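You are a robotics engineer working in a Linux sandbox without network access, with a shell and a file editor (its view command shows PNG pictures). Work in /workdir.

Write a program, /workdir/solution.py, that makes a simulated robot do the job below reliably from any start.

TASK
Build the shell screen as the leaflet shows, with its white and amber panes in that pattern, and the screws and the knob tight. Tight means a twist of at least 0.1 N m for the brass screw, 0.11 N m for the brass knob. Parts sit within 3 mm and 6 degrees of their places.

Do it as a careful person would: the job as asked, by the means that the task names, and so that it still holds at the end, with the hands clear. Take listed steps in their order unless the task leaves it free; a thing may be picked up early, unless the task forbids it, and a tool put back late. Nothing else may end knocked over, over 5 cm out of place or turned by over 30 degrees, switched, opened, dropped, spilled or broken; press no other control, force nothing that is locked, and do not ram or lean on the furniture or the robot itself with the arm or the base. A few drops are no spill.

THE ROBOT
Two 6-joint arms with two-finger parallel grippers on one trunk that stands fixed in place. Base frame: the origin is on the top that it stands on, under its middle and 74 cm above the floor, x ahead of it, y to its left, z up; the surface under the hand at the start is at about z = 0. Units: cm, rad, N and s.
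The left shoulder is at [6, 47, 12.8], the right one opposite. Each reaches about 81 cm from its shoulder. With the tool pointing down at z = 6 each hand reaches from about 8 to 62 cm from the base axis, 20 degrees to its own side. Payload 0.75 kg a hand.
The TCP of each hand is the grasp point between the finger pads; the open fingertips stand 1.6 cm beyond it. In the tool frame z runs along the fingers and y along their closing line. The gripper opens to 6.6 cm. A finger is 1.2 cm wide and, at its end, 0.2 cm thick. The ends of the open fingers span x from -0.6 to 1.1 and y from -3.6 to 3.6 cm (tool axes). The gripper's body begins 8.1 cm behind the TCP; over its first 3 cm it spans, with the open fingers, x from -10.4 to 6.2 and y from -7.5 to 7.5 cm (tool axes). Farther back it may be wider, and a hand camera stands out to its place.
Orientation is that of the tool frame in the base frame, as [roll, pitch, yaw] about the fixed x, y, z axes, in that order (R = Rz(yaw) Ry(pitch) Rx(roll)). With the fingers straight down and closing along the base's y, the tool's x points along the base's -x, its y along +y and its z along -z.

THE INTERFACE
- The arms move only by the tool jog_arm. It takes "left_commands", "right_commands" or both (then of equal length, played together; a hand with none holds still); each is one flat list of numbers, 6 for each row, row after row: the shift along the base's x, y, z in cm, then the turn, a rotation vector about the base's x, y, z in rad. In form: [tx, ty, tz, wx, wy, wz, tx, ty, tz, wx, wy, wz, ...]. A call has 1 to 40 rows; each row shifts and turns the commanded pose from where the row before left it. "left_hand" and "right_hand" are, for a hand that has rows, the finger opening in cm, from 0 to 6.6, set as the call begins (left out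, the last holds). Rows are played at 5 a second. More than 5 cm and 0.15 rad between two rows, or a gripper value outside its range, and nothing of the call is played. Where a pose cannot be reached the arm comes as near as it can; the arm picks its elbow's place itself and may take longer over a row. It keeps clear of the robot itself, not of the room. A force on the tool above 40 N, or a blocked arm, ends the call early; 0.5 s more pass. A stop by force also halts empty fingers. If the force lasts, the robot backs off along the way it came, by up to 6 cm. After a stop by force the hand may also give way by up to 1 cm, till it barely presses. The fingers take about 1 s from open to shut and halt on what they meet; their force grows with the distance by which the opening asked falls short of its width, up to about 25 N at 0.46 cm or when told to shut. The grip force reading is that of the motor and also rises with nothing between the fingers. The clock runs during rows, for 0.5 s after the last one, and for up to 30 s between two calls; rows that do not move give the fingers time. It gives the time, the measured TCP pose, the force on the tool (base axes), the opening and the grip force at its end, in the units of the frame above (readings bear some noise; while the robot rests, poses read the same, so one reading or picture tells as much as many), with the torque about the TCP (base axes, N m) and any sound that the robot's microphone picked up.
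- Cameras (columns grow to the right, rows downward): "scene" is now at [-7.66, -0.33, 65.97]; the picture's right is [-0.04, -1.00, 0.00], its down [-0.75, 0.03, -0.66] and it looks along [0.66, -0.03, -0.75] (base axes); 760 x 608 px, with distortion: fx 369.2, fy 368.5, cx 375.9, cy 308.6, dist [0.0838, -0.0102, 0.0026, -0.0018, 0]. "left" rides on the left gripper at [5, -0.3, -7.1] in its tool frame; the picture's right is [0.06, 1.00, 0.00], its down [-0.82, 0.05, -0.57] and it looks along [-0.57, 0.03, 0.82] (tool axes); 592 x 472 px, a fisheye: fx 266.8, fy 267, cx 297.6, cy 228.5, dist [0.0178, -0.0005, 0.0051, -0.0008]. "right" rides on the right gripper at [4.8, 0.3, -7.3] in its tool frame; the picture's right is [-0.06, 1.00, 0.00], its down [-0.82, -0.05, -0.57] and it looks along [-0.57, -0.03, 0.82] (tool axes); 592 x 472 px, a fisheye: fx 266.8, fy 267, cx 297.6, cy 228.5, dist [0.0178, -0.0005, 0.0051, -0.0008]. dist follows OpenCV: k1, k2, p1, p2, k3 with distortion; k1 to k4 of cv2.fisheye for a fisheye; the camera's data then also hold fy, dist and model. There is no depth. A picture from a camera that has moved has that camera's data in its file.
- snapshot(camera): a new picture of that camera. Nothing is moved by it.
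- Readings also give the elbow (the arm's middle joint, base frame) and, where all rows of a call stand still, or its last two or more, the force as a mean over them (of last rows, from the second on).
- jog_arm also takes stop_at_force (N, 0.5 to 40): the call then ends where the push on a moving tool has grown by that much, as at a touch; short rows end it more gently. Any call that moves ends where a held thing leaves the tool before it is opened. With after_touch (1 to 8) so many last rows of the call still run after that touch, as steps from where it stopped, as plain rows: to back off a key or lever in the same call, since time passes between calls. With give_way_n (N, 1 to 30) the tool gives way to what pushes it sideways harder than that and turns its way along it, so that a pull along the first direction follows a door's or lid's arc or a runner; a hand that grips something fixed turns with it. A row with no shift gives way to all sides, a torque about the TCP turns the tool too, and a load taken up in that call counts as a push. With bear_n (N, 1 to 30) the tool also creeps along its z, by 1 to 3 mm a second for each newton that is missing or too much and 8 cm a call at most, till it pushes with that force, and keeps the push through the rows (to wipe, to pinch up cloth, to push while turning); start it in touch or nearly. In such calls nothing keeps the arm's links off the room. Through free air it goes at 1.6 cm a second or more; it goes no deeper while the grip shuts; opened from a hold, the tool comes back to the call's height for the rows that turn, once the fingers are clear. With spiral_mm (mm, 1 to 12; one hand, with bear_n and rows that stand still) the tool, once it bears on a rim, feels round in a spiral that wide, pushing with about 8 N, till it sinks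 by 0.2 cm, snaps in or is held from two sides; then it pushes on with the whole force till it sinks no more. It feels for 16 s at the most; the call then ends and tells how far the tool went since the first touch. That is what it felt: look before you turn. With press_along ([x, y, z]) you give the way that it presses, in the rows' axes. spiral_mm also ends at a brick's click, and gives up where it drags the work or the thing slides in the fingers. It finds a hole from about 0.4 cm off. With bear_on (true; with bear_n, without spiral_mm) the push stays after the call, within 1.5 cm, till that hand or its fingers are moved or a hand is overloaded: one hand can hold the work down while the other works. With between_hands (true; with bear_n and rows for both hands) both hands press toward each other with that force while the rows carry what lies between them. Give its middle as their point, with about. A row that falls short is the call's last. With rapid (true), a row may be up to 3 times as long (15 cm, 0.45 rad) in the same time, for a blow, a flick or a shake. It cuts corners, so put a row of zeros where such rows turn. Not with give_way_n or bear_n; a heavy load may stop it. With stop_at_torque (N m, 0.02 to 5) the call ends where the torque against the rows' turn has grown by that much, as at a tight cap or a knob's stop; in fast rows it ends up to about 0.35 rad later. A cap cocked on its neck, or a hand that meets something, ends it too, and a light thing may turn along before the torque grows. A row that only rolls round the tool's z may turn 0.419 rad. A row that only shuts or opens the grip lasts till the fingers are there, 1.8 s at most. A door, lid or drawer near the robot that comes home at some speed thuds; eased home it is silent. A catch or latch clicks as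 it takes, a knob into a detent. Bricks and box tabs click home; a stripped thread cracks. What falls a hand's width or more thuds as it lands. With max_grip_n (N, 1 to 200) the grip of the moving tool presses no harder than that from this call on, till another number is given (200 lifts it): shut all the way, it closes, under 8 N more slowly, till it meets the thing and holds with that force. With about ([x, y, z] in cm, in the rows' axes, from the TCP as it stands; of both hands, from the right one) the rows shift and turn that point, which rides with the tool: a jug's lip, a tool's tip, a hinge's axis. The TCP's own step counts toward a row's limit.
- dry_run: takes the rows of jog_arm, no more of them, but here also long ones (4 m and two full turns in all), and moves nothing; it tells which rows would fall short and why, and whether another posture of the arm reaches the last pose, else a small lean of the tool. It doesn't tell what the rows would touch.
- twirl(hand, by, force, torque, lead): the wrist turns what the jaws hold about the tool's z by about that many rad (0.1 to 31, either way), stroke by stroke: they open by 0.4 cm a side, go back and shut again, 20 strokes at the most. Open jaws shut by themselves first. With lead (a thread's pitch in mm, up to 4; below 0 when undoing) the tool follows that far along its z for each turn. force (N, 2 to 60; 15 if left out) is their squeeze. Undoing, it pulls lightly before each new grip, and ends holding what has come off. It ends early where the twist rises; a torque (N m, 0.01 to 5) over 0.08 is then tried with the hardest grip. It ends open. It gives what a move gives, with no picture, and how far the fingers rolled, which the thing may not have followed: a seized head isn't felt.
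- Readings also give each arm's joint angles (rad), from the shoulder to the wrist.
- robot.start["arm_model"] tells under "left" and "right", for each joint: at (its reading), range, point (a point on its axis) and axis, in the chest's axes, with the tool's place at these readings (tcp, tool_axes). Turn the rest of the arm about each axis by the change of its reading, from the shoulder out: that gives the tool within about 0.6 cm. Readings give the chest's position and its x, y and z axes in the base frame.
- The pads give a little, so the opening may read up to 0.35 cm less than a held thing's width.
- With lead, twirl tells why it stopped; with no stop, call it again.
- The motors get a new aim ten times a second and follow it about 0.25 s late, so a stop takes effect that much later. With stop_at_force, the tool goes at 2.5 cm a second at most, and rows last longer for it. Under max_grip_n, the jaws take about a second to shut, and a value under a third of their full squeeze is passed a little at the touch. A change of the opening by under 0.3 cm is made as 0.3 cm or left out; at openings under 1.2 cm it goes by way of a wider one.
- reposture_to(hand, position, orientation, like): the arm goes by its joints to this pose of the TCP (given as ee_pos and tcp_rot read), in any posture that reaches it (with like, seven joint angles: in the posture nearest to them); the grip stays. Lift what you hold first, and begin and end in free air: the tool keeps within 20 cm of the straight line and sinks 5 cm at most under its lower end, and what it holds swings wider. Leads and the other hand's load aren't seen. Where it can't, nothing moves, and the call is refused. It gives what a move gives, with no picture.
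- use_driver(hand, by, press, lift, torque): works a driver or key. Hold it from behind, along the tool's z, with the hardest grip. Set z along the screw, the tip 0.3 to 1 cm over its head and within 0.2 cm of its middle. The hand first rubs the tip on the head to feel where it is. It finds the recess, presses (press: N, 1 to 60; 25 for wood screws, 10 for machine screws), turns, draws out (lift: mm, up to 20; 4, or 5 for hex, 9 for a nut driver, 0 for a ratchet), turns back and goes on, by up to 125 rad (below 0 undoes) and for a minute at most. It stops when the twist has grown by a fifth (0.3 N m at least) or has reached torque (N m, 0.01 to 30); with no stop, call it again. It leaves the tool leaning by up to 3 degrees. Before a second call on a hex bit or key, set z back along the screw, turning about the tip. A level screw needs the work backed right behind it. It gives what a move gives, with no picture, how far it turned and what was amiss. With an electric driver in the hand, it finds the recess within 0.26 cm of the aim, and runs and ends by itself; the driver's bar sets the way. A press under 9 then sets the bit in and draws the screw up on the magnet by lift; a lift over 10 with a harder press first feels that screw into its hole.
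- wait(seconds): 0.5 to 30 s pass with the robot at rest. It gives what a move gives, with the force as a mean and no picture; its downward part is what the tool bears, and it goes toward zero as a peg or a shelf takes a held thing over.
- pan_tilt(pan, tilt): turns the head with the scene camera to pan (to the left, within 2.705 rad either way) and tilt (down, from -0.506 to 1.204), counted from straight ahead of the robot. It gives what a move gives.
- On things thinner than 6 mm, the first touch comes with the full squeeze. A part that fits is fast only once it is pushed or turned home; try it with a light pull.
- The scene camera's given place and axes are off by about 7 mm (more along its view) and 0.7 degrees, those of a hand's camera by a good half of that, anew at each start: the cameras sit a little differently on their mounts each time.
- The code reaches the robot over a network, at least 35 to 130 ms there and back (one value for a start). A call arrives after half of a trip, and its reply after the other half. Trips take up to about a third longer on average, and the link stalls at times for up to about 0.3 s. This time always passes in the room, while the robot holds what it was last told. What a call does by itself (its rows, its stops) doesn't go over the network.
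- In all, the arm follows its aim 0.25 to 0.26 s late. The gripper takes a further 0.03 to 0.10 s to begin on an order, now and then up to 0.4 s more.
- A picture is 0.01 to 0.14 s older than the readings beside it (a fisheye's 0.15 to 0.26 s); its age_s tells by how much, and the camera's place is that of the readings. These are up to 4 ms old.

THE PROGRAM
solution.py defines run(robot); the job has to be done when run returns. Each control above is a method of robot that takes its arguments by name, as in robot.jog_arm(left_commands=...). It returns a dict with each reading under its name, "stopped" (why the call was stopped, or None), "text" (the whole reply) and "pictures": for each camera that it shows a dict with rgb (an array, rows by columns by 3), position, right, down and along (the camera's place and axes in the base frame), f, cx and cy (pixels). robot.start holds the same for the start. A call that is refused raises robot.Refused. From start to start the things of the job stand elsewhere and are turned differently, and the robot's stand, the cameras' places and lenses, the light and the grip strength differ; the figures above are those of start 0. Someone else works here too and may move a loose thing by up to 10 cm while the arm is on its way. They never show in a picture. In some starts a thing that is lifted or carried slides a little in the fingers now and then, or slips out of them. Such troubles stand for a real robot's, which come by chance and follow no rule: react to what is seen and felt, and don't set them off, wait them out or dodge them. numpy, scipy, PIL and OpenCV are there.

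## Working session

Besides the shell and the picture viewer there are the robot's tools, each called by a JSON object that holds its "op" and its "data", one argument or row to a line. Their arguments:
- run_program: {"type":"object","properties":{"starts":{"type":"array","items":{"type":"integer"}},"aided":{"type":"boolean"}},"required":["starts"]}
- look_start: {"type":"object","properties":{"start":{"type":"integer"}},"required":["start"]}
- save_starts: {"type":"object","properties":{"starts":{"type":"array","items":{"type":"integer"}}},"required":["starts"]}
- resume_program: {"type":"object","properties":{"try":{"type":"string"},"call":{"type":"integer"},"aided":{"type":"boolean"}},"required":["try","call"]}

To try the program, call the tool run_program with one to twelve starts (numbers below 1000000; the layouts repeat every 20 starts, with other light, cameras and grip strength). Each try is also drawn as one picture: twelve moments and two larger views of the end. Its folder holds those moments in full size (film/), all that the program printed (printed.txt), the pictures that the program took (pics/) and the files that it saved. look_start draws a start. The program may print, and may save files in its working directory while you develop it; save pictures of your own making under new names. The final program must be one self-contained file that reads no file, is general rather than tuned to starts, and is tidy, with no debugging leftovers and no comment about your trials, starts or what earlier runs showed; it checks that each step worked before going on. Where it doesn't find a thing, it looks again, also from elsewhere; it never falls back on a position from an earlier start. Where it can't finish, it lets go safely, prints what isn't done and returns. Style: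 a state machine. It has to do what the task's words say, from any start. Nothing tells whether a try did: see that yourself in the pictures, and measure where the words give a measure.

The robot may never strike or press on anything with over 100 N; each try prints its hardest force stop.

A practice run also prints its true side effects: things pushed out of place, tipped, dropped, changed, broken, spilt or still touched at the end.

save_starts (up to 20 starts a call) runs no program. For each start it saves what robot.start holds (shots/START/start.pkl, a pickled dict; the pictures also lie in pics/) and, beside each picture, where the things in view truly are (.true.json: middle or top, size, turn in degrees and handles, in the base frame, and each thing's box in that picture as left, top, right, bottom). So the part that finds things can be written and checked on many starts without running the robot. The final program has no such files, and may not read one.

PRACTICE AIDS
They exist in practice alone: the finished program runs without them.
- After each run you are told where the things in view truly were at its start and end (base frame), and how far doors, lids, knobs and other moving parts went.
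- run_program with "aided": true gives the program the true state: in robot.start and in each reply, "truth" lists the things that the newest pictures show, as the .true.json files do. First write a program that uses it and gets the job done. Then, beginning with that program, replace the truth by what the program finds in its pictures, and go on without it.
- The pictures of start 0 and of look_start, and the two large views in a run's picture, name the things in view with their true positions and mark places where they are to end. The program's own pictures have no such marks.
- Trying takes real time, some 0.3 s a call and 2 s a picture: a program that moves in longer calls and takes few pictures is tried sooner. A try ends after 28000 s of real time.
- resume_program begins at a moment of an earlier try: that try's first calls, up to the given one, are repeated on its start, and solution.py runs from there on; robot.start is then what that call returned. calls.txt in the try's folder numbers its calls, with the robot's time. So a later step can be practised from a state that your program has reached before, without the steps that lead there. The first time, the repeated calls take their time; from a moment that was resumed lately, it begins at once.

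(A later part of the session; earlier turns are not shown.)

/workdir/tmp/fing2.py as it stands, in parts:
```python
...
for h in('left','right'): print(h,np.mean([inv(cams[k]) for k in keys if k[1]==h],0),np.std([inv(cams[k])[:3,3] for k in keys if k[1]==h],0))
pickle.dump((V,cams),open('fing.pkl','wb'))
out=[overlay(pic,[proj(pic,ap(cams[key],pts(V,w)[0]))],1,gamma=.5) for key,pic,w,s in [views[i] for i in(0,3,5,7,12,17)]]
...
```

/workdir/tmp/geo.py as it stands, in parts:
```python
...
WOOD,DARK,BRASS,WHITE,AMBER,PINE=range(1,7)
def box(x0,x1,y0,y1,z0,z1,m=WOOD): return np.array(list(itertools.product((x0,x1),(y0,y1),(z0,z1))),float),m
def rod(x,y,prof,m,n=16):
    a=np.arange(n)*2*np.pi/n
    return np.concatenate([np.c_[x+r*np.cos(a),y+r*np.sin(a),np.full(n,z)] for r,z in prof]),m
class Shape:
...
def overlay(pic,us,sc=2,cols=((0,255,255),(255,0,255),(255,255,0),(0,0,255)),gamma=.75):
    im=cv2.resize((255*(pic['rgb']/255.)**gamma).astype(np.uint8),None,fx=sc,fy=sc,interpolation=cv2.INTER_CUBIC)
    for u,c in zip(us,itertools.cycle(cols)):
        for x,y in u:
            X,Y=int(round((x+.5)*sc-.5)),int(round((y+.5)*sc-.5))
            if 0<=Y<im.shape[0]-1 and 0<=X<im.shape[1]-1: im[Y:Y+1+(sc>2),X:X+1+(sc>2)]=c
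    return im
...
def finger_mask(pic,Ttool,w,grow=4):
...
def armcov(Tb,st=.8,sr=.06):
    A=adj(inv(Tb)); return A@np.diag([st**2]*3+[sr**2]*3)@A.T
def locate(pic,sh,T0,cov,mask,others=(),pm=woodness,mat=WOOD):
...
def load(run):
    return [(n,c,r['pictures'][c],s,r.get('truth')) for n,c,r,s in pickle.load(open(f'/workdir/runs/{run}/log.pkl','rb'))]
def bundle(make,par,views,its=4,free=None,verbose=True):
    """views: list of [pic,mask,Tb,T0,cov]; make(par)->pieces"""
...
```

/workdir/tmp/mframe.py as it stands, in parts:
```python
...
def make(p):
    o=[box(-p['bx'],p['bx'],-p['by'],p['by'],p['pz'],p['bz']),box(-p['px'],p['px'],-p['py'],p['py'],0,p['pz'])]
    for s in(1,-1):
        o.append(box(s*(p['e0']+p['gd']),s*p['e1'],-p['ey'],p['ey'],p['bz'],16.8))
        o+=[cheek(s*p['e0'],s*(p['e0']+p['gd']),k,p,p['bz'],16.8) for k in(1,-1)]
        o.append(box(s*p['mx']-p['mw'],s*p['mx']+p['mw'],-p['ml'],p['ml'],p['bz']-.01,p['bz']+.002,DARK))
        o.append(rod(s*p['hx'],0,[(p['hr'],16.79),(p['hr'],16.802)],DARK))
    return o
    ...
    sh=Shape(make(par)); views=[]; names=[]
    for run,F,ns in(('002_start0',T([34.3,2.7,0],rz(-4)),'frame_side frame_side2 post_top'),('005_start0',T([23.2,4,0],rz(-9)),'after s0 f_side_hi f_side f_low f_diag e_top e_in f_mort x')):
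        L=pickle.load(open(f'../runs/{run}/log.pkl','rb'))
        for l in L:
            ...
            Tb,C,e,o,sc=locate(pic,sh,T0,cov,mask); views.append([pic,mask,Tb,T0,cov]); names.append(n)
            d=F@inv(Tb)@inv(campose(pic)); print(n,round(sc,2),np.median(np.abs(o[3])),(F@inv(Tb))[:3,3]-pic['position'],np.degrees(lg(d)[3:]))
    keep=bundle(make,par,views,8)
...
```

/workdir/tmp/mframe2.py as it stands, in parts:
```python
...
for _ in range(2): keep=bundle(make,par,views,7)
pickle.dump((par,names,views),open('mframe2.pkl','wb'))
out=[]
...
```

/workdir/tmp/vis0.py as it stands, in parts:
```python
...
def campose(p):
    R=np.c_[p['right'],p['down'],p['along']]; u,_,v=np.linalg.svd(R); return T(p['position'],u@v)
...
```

View /workdir/tmp/a.png

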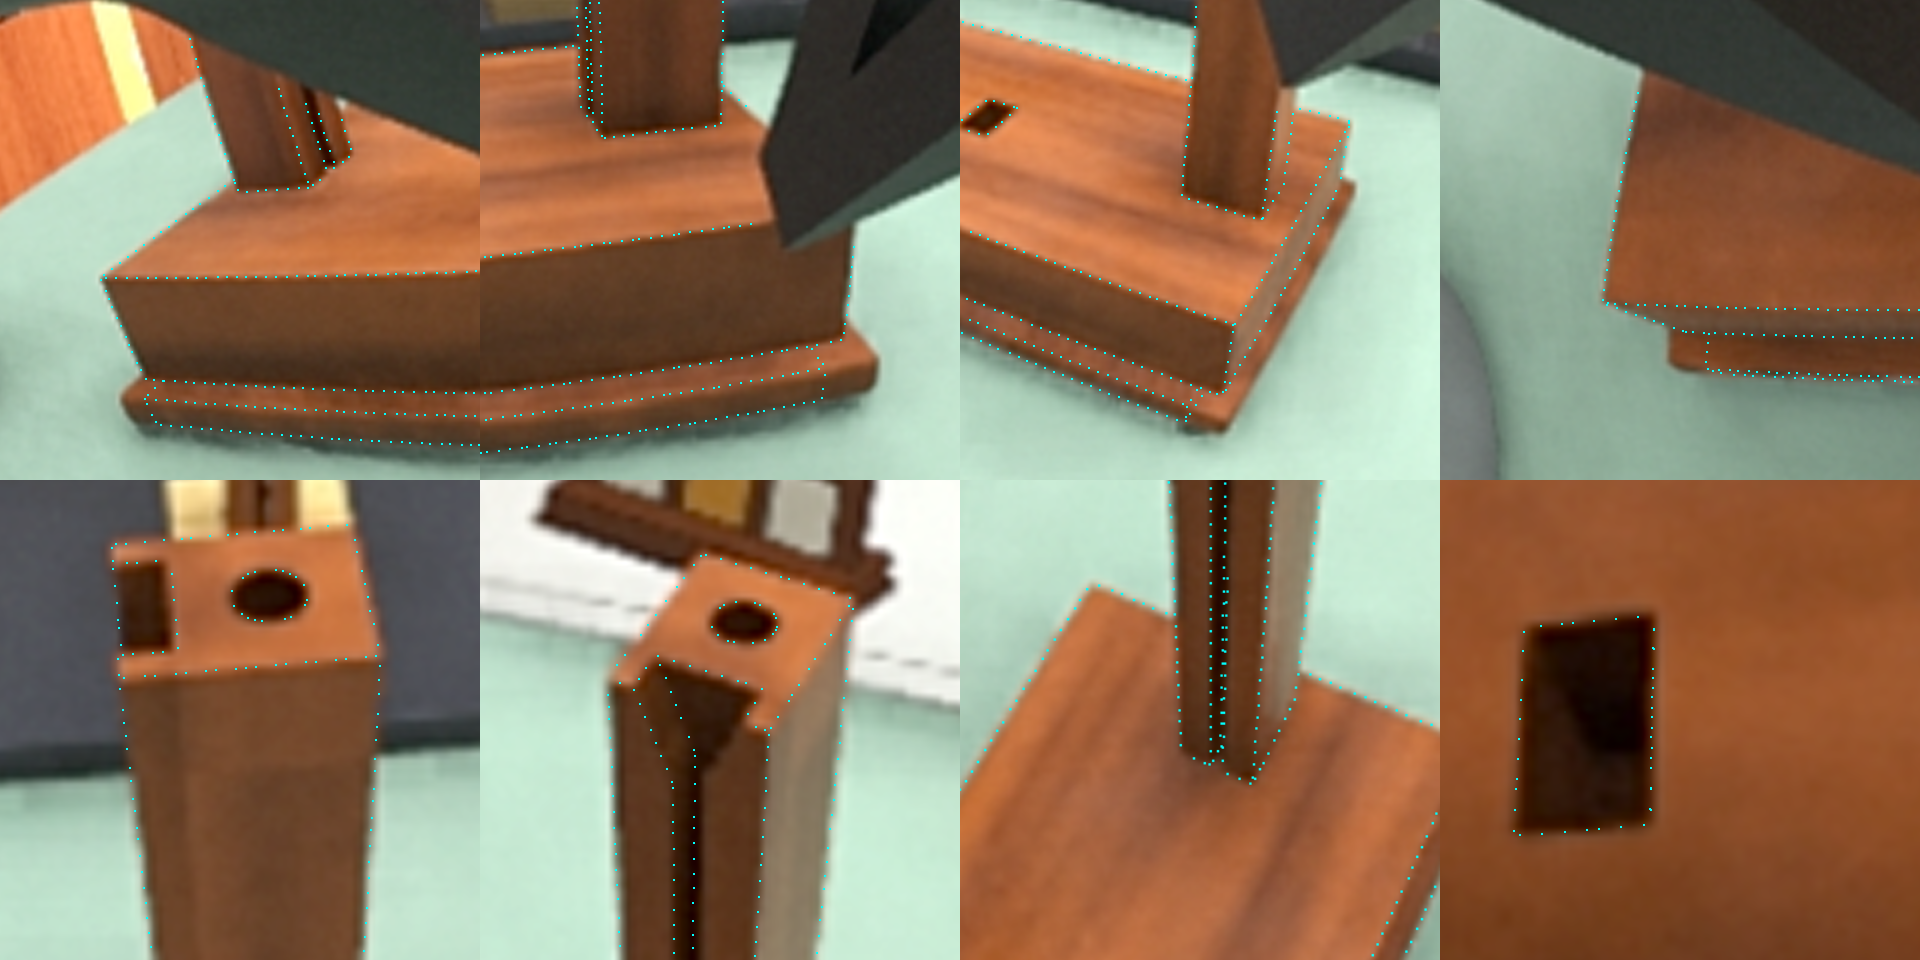

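```bash
cd /workdir/tmp; cat > mframe3.py <<'EOF'
from mframe import *
par,names,views=pickle.load(open('mframe2.pkl','rb'))
k=.98
par={a:b*k for a,b in par.items()}; par.update(px=12.5,py=5.,bz=2.99,pz=.85,z0=.2)
for v in views:
    v[2][:3,3]*=k; v[2]=v[2]@T([0,0,-.336])
def make2(p):
    o=make(p); o[1]=box(-p['px'],p['px'],-p['py'],p['py'],p['z0'],p['pz']); return o
for _ in range(2): keep=bundle(make2,par,views,7,[a for a in par if a not in('px',)])
pickle.dump((par,names,views),open('mframe3.pkl','wb'))
out=[]
for n,(x,y,h) in (('f_low',(80,290,40)),('f_low',(400,290,40)),('f_diag',(385,335,40)),('f_side',(420,290,30))):
    i=names.index(n); sc=240//h; im=overlay(views[i][0],[keep[i][3]],sc)[::-1,::-1]
    out.append(cv2.resize(im[(y-h)*sc:(y+h)*sc,(x-h)*sc:(x+h)*sc],(480,480)))
cv2.imwrite('a.png',np.vstack([np.hstack(out[i:i+4]) for i in range(0,len(out),4)])[...,::-1])
EOF
python3 mframe3.py | tail -2
```

```text
6 median |r| 0.15
{'bx': (12.141, 0.013), 'by': (4.4, 0.006), 'bz': (2.911, 0.018), 'py': (5.002, 0.007), 'pz': (0.788, 0.019), 'e0': (9.358, 0.011), 'e1': (11.407, 0.013), 'ey': (0.796, 0.004), 'gd': (0.481, 0.016), 'gw': (0.139, 0.008), 'gm': (0.542, 0.014), 'fz': (1.074, 0.083), 'mx': (3.37, 0.006), 'mw': (0.478, 0.005), 'ml': (0.823, 0.007), 'hx': (10.618, 0.016), 'hr': (0.315, 0.007), 'z0': (0.239, 0.022)}
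```

View /workdir/tmp/a.png

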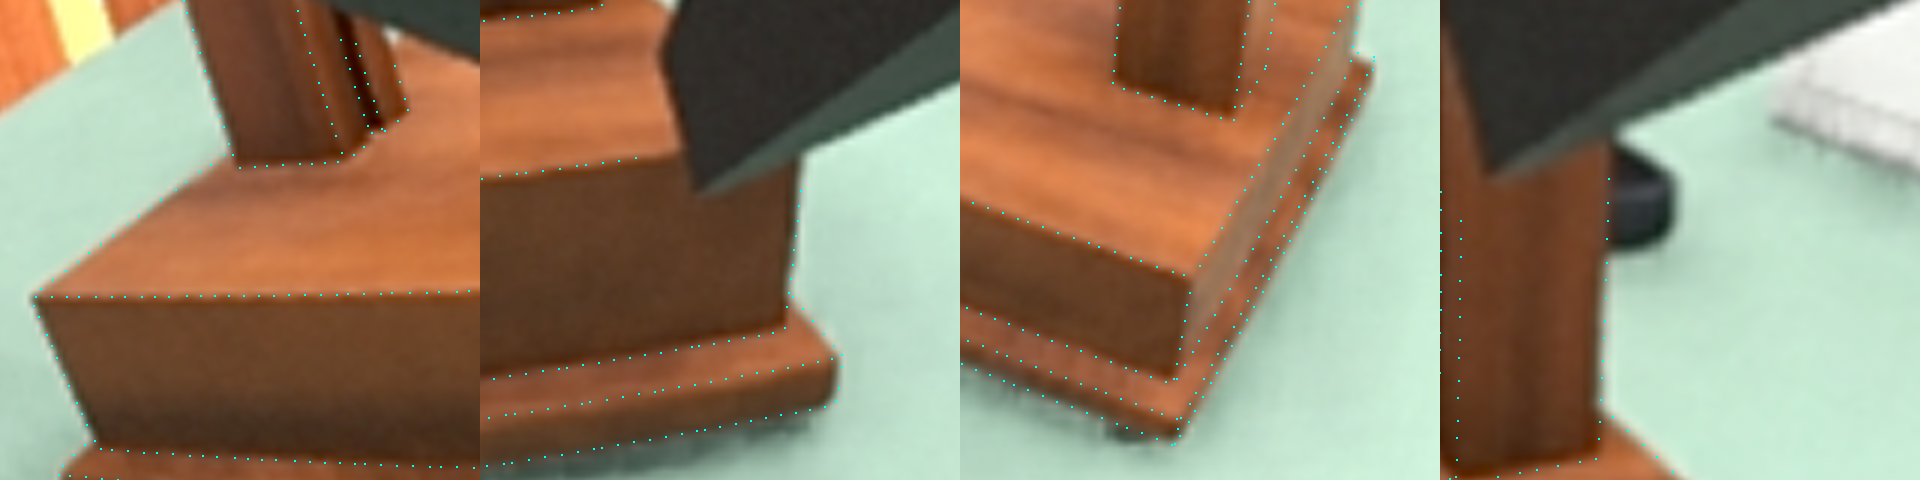

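```bash
cd /workdir
cd tmp; cat > mtray.py <<'EOF'
from geo import *
np.set_printoptions(precision=2,suppress=True,linewidth=170)
V,cams=pickle.load(open('fing.pkl','rb'))
par=dict(rl=12.05,rw=1.25,rh=1.9,hx=10.62,hr=.33,sr=.3,st=2.9,bl=2.55,bw=.6,bh=1.6,tl=3.0,tw=.17,t1=1.6,t0=0.,
 x0=35.1,y0=-28.7,a0=-94.,x1=30.3,y1=-28.1,a1=-103.,x2=25.6,y2=-27.4,a2=-96.,kx=42.,ky=-29.6,kr=1.3,kh=1.5,k2=.4,kh2=2.4,px=41.5,py=-37.55,pa=-98.,pl=3.2,pw=1.3,ph=.9,sd=1.75,hd=.55,h0=1.6,h1=2.0,sh=.3)
def put(ps,x,y,a,z=.4): return [(ap(T([x,y,z],rz(a)),v),m) for v,m in ps]
def make(p):
    o=put([box(-p['rl'],p['rl'],-p['rw'],p['rw'],0,p['rh']),rod(0,0,[(p['sr'],p['rh']),(p['sr'],p['st'])],BRASS)]+[rod(s*p['hx'],0,[(p['hr'],p['rh']-.01),(p['hr'],p['rh']+.002)],DARK) for s in(1,-1)],34,-21.7,-8)
    for i in range(3):
        o+=put([box(-p['bl'],p['bl'],-p['bw'],p['bw'],0,p['bh'])]+[box(s*p['bl'],s*p['tl'],-p['tw'],p['tw'],p['t0'],p['t1']) for s in(1,-1)],p[f'x{i}'],p[f'y{i}'],p[f'a{i}'])
    o+=put([rod(0,0,[(p['kr'],0),(p['kr'],p['kh']),(p['k2'],p['kh2'])],BRASS,24)],p['kx'],p['ky'],0)
    o+=put([box(-p['pl'],p['pl'],-p['pw'],p['pw'],0,p['ph'],PINE)]+[rod(s*p['sd'],0,pr,BRASS) for s in(1,-1) for pr in([(p['hd'],p['h0']),(p['hd'],p['h1']-.1),(p['hd']-.15,p['h1'])],[(p['sh'],p['ph']),(p['sh'],p['h0'])])],p['px'],p['py'],p['pa'])
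    return o
sh=Shape(make(par)); views=[]; names=[]
for run,ns in(('002_start0','bar bar2 screws2 knob driver railend railmid'),('005_start0','r_top r_side r_end b_top b_near s_top')):
    for l in pickle.load(open(f'../runs/{run}/log.pkl','rb')):
        n,c=l[:2]
        if n not in ns.split() or n=='screws2': continue
        pic=l[2]['pictures'][c]; T0=inv(campose(pic)); cov=armcov(T0); mask=finger_mask(pic,cams[0,c],6.59)
        Tb,C,e,o,sc=locate(pic,sh,T0,cov,mask); views.append([pic,mask,Tb,T0,cov]); names.append(n)
        d=inv(Tb)@inv(campose(pic)); print(n,round(sc,2),np.median(np.abs(o[3])).round(2),(inv(Tb))[:3,3]-pic['position'],np.degrees(lg(d)[3:]))
keep=bundle(make,par,views,12,[k for k in par if k!='rl'])
out=[]
for n,(x,y,h) in (('b_near',(300,230,80)),('bar2',(300,230,80)),('r_end',(290,220,80)),('railmid',(305,235,40)),('knob',(290,220,40)),('s_top',(300,300,80)),('railmid',(555,330,40)),('b_top',(330,130,80))):
    i=names.index(n); sc=240//h; im=overlay(views[i][0],[keep[i][3]],sc)[::-1,::-1]
    out.append(cv2.resize(im[(y-h)*sc:(y+h)*sc,(x-h)*sc:(x+h)*sc],(480,480)))
cv2.imwrite('a.png',np.vstack([np.hstack(out[i:i+4]) for i in range(0,len(out),4)])[...,::-1])
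EOF
python3 mtray.py | grep -v '^[0-9] median'
```

```text
bar 0.31 0.68 [-0.11  0.6  -0.11] [ 2.12  1.08 -1.67]
bar2 0.43 0.37 [ 0.32  0.64 -0.02] [ 0.65  1.75 -1.59]
knob 0.43 0.77 [-0.11  0.26  0.03] [ 1.15  0.89 -2.7 ]
driver 0.4 0.79 [-0.22  0.27  0.47] [ 1.95  1.9  -1.79]
railend 0.41 0.46 [-0.11  0.68 -0.  ] [ 1.54  1.58 -1.72]
railmid 0.35 0.89 [-0.34 -0.08  0.25] [ 2.28  2.96 -0.46]
r_top 0.48 0.36 [-0.15  0.52 -0.27] [ 0.54  3.11 -1.13]
r_side 0.36 0.7 [-0.6  -0.89 -0.03] [ 3.63  2.14 -1.01]
r_end 0.44 0.42 [-0.09  0.56 -0.09] [ 1.06  1.3  -2.  ]
b_top 0.34 0.54 [0.02 0.25 0.06] [ 3.04  0.99 -1.27]
b_near 0.33 0.62 [-0.03  0.65  0.08] [ 1.25  1.62 -1.48]
s_top 0.45 0.81 [-0.52 -0.27  0.49] [ 2.43 -1.67 -3.21]
10 median |r| 0.124
11 median |r| 0.121
{'rw': (1.256, 0.003), 'rh': (1.68, 0.007), 'hx': (10.546, 0.01), 'hr': (0.342, 0.005), 'sr': (0.282, 0.012), 'st': (2.811, 0.024), 'bl': (2.495, 0.005), 'bw': (0.571, 0.002), 'bh': (1.54, 0.007), 'tl': (2.977, 0.008), 'tw': (0.125, 0.005), 't1': (1.546, 0.011), 't0': (0.012, 0.023), 'x0': (35.04, 0.016), 'y0': (-28.707, 0.012), 'a0': (-94.091, 0.104), 'x1': (30.292, 0.013), 'y1': (-28.048, 0.012), 'a1': (-103.021, 0.1), 'x2': (25.54, 0.01), 'y2': (-27.381, 0.013), 'a2': (-95.961, 0.096), 'kx': (41.939, 0.027), 'ky': (-29.683, 0.014), 'kr': (1.276, 0.009), 'kh': (1.496, 0.039), 'k2': (0.496, 0.019), 'kh2': (2.48, 0.02), 'px': (41.335, 0.03), 'py': (-37.613, 0.026), 'pa': (-98.068, 0.137), 'pl': (3.307, 0.011), 'pw': (1.42, 0.007), 'ph': (0.88, 0.009), 'sd': (1.743, 0.01), 'hd': (0.518, 0.009), 'h0': (1.559, 0.025), 'h1': (2.029, 0.015), 'sh': (0.308, 0.013)}
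```

View /workdir/tmp/a.png

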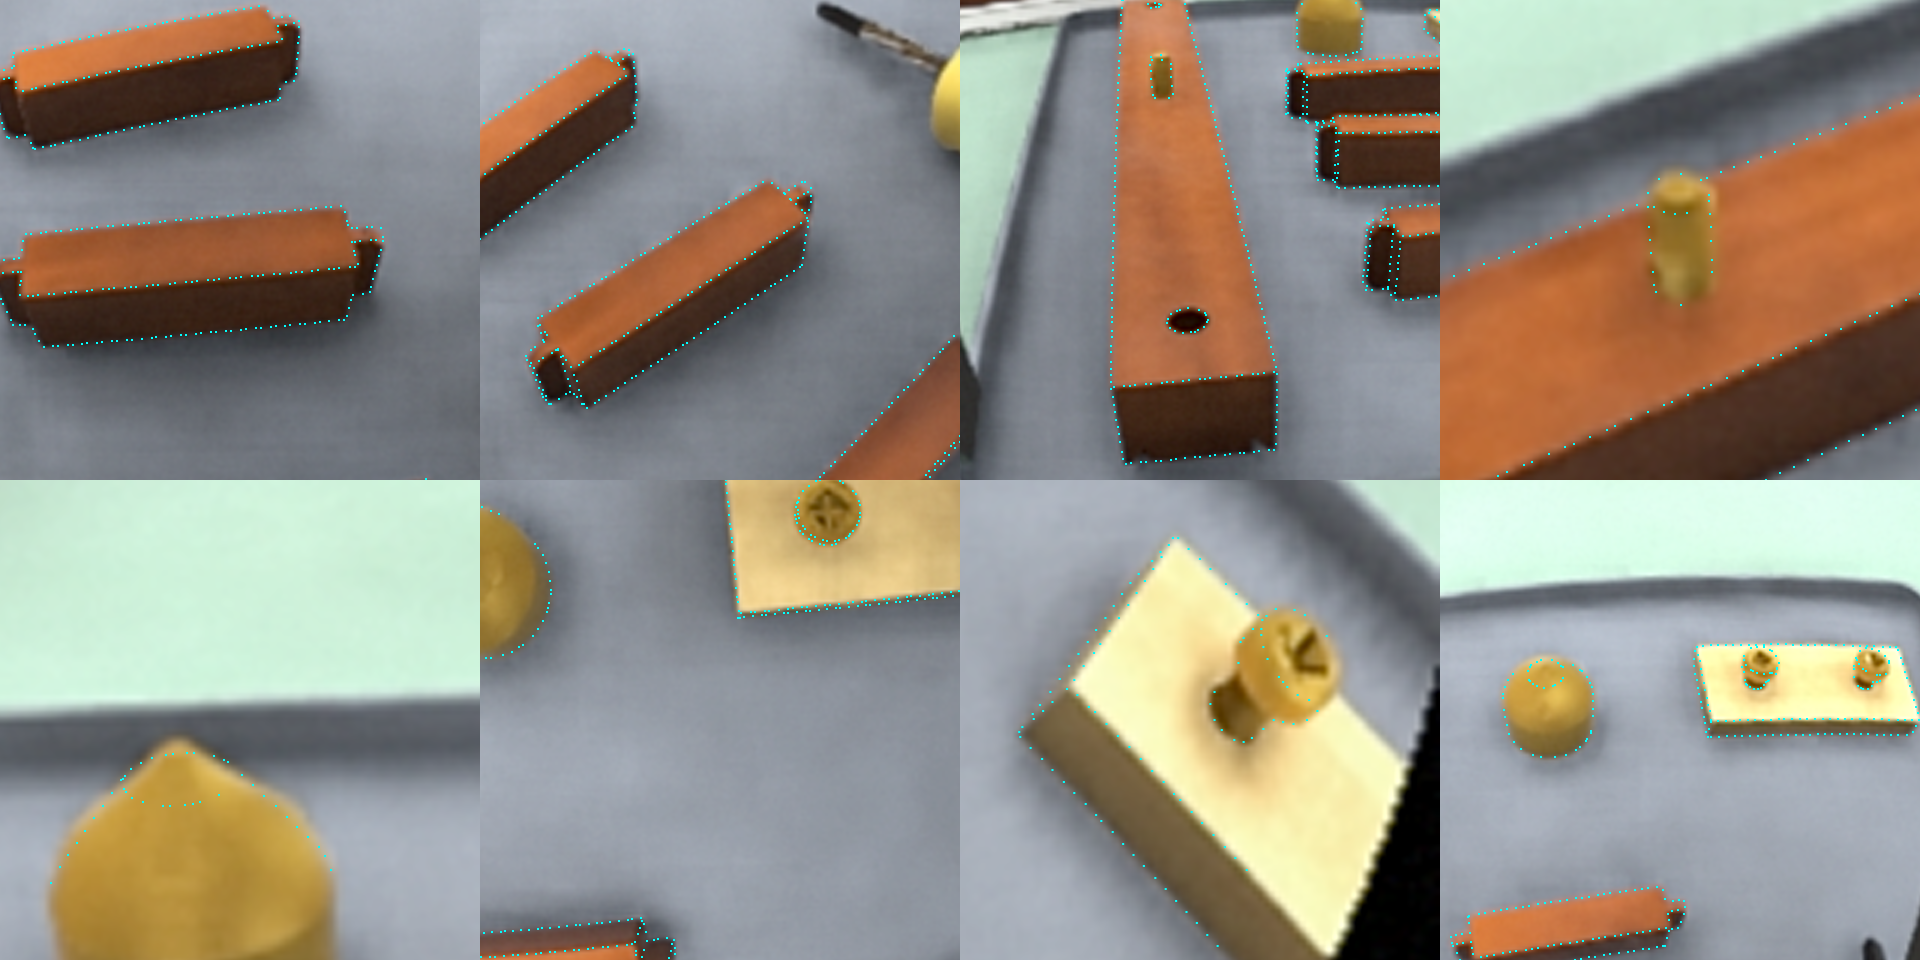

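```bash
cd /workdir; ls -la tmp runs; wc -l tmp/*.py solution.py
```

```text
runs:
total 24
drwxr-xr-x 6 agent agent 4096 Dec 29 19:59 .
drwxr-xr-x 7 agent agent 4096 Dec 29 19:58 ..
drwxr-xr-x 4 agent agent 4096 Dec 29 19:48 002_start0
drwxr-xr-x 4 agent agent 4096 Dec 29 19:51 003_start0
drwxr-xr-x 4 agent agent 4096 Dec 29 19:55 004_start0
drwxr-xr-x 4 agent agent 4096 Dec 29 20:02 005_start0

tmp:
total 83048
drwxr-xr-x 2 agent agent     4096 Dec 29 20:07 .
drwxr-xr-x 7 agent agent     4096 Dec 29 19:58 ..
-rw-r--r-- 1 agent agent  1458371 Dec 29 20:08 a.png
-rw-r--r-- 1 agent agent   389489 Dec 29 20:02 after.png
-rw-r--r-- 1 agent agent   365723 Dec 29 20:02 at.png
-rw-r--r-- 1 agent agent  3267531 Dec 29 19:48 b.png
-rw-r--r-- 1 agent agent   318978 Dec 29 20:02 b_near.png
-rw-r--r-- 1 agent agent   316612 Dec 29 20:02 b_top.png
-rw-r--r-- 1 agent agent   343413 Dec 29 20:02 drag1.png
-rw-r--r-- 1 agent agent   347710 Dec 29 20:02 drag2.png
-rw-r--r-- 1 agent agent   358099 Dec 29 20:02 drag3.png
-rw-r--r-- 1 agent agent   355864 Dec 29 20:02 e_in.png
-rw-r--r-- 1 agent agent   371272 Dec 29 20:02 e_top.png
-rw-r--r-- 1 agent agent   364313 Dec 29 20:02 f_diag.png
-rw-r--r-- 1 agent agent   332263 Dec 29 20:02 f_low.png
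-rw-r--r-- 1 agent agent   307090 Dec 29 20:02 f_mort.png
-rw-r--r-- 1 agent agent   352012 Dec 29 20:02 f_side.png
-rw-r--r-- 1 agent agent   362004 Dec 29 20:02 f_side_hi.png
-rw-r--r-- 1 agent agent     6980 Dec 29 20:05 fing.pkl
-rw-r--r-- 1 agent agent     1018 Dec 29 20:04 fing.py
-rw-r--r-- 1 agent agent     3092 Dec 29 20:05 fing2.py
-rw-r--r-- 1 agent agent    11151 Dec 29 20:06 geo.py
-rw-r--r-- 1 agent agent   360126 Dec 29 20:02 grip.png
-rw-r--r-- 1 agent agent   369794 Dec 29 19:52 grip_front.png
-rw-r--r-- 1 agent agent   374948 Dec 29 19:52 grip_side.png
-rw-r--r-- 1 agent agent   375459 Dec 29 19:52 grip_side_shut.png
-rw-r--r-- 1 agent agent     1612 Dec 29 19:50 head.py
-rw-r--r-- 1 agent agent   383275 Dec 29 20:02 j0.png
-rw-r--r-- 1 agent agent   381758 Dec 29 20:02 j1.png
-rw-r--r-- 1 agent agent   383248 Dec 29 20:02 j10.png
-rw-r--r-- 1 agent agent   388643 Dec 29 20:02 j11.png
-rw-r--r-- 1 agent agent   384859 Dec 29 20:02 j12.png
-rw-r--r-- 1 agent agent   381765 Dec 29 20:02 j13.png
-rw-r--r-- 1 agent agent   375918 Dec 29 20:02 j2.png
-rw-r--r-- 1 agent agent   380331 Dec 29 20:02 j3.png
-rw-r--r-- 1 agent agent   384826 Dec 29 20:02 j4.png
-rw-r--r-- 1 agent agent   383010 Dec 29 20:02 j5.png
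-rw-r--r-- 1 agent agent   382536 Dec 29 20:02 j6.png
-rw-r--r-- 1 agent agent   395009 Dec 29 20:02 j7.png
-rw-r--r-- 1 agent agent   385950 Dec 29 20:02 j8.png
-rw-r--r-- 1 agent agent   376770 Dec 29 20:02 j9.png
-rw-r--r-- 1 agent agent     1383 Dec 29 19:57 kin0.py
-rw-r--r-- 1 agent agent  2577837 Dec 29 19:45 m0.png
-rw-r--r-- 1 agent agent  2739248 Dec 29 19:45 m12.png
-rw-r--r-- 1 agent agent  2784282 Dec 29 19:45 m16.png
-rw-r--r-- 1 agent agent  2646193 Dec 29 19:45 m4.png
-rw-r--r-- 1 agent agent  2525175 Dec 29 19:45 m8.png
-rw-r--r-- 1 agent agent 15664998 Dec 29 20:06 mframe.pkl
-rw-r--r-- 1 agent agent     2149 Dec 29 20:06 mframe.py
-rw-r--r-- 1 agent agent 15665032 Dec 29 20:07 mframe2.pkl
-rw-r--r-- 1 agent agent      647 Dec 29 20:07 mframe2.py
-rw-r--r-- 1 agent agent 15665046 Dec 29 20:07 mframe3.pkl
-rw-r--r-- 1 agent agent      842 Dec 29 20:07 mframe3.py
-rw-r--r-- 1 agent agent     1173 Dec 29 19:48 mont.py
-rw-r--r-- 1 agent agent     2488 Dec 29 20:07 mtray.py
-rw-r--r-- 1 agent agent   359818 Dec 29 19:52 open0.8.png
-rw-r--r-- 1 agent agent   360213 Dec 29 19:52 open0.png
-rw-r--r-- 1 agent agent   361438 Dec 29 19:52 open1.6.png
-rw-r--r-- 1 agent agent   360030 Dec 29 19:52 open2.5.png
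-rw-r--r-- 1 agent agent   364833 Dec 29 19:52 open4.png
-rw-r--r-- 1 agent agent   377584 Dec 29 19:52 open6.6.png
-rw-r--r-- 1 agent agent   357121 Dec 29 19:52 post_at.png
-rw-r--r-- 1 agent agent   357890 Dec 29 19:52 post_grip.png
-rw-r--r-- 1 agent agent   359398 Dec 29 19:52 post_lift.png
-rw-r--r-- 1 agent agent   362427 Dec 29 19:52 post_pre.png
-rw-r--r-- 1 agent agent   379567 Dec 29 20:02 pre.png
-rw-r--r-- 1 agent agent   329199 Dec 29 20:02 r_end.png
-rw-r--r-- 1 agent agent   333942 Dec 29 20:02 r_side.png
-rw-r--r-- 1 agent agent   328760 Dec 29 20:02 r_top.png
-rw-r--r-- 1 agent agent   385945 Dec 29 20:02 s0.png
-rw-r--r-- 1 agent agent   301082 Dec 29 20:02 s_top.png
-rw-r--r-- 1 agent agent   628249 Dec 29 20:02 scene.png
-rw-r--r-- 1 agent agent   364570 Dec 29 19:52 tenon_a.png
-rw-r--r-- 1 agent agent   369074 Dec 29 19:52 tenon_b.png
-rw-r--r-- 1 agent agent   364910 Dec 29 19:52 tenon_c.png
-rw-r--r-- 1 agent agent   363439 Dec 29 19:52 tenon_d.png
-rw-r--r-- 1 agent agent     2157 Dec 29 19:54 vis0.py
-rw-r--r-- 1 agent agent   345728 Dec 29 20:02 x.png
-rw-r--r-- 1 agent agent      536 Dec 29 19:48 z.py
   15 tmp/fing.py
   54 tmp/fing2.py
  189 tmp/geo.py
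   32 tmp/head.py
   28 tmp/kin0.py
   32 tmp/mframe.py
    9 tmp/mframe2.py
   15 tmp/mframe3.py
   20 tmp/mont.py
   27 tmp/mtray.py
   44 tmp/vis0.py
   14 tmp/z.py
   83 solution.py
  562 total
```

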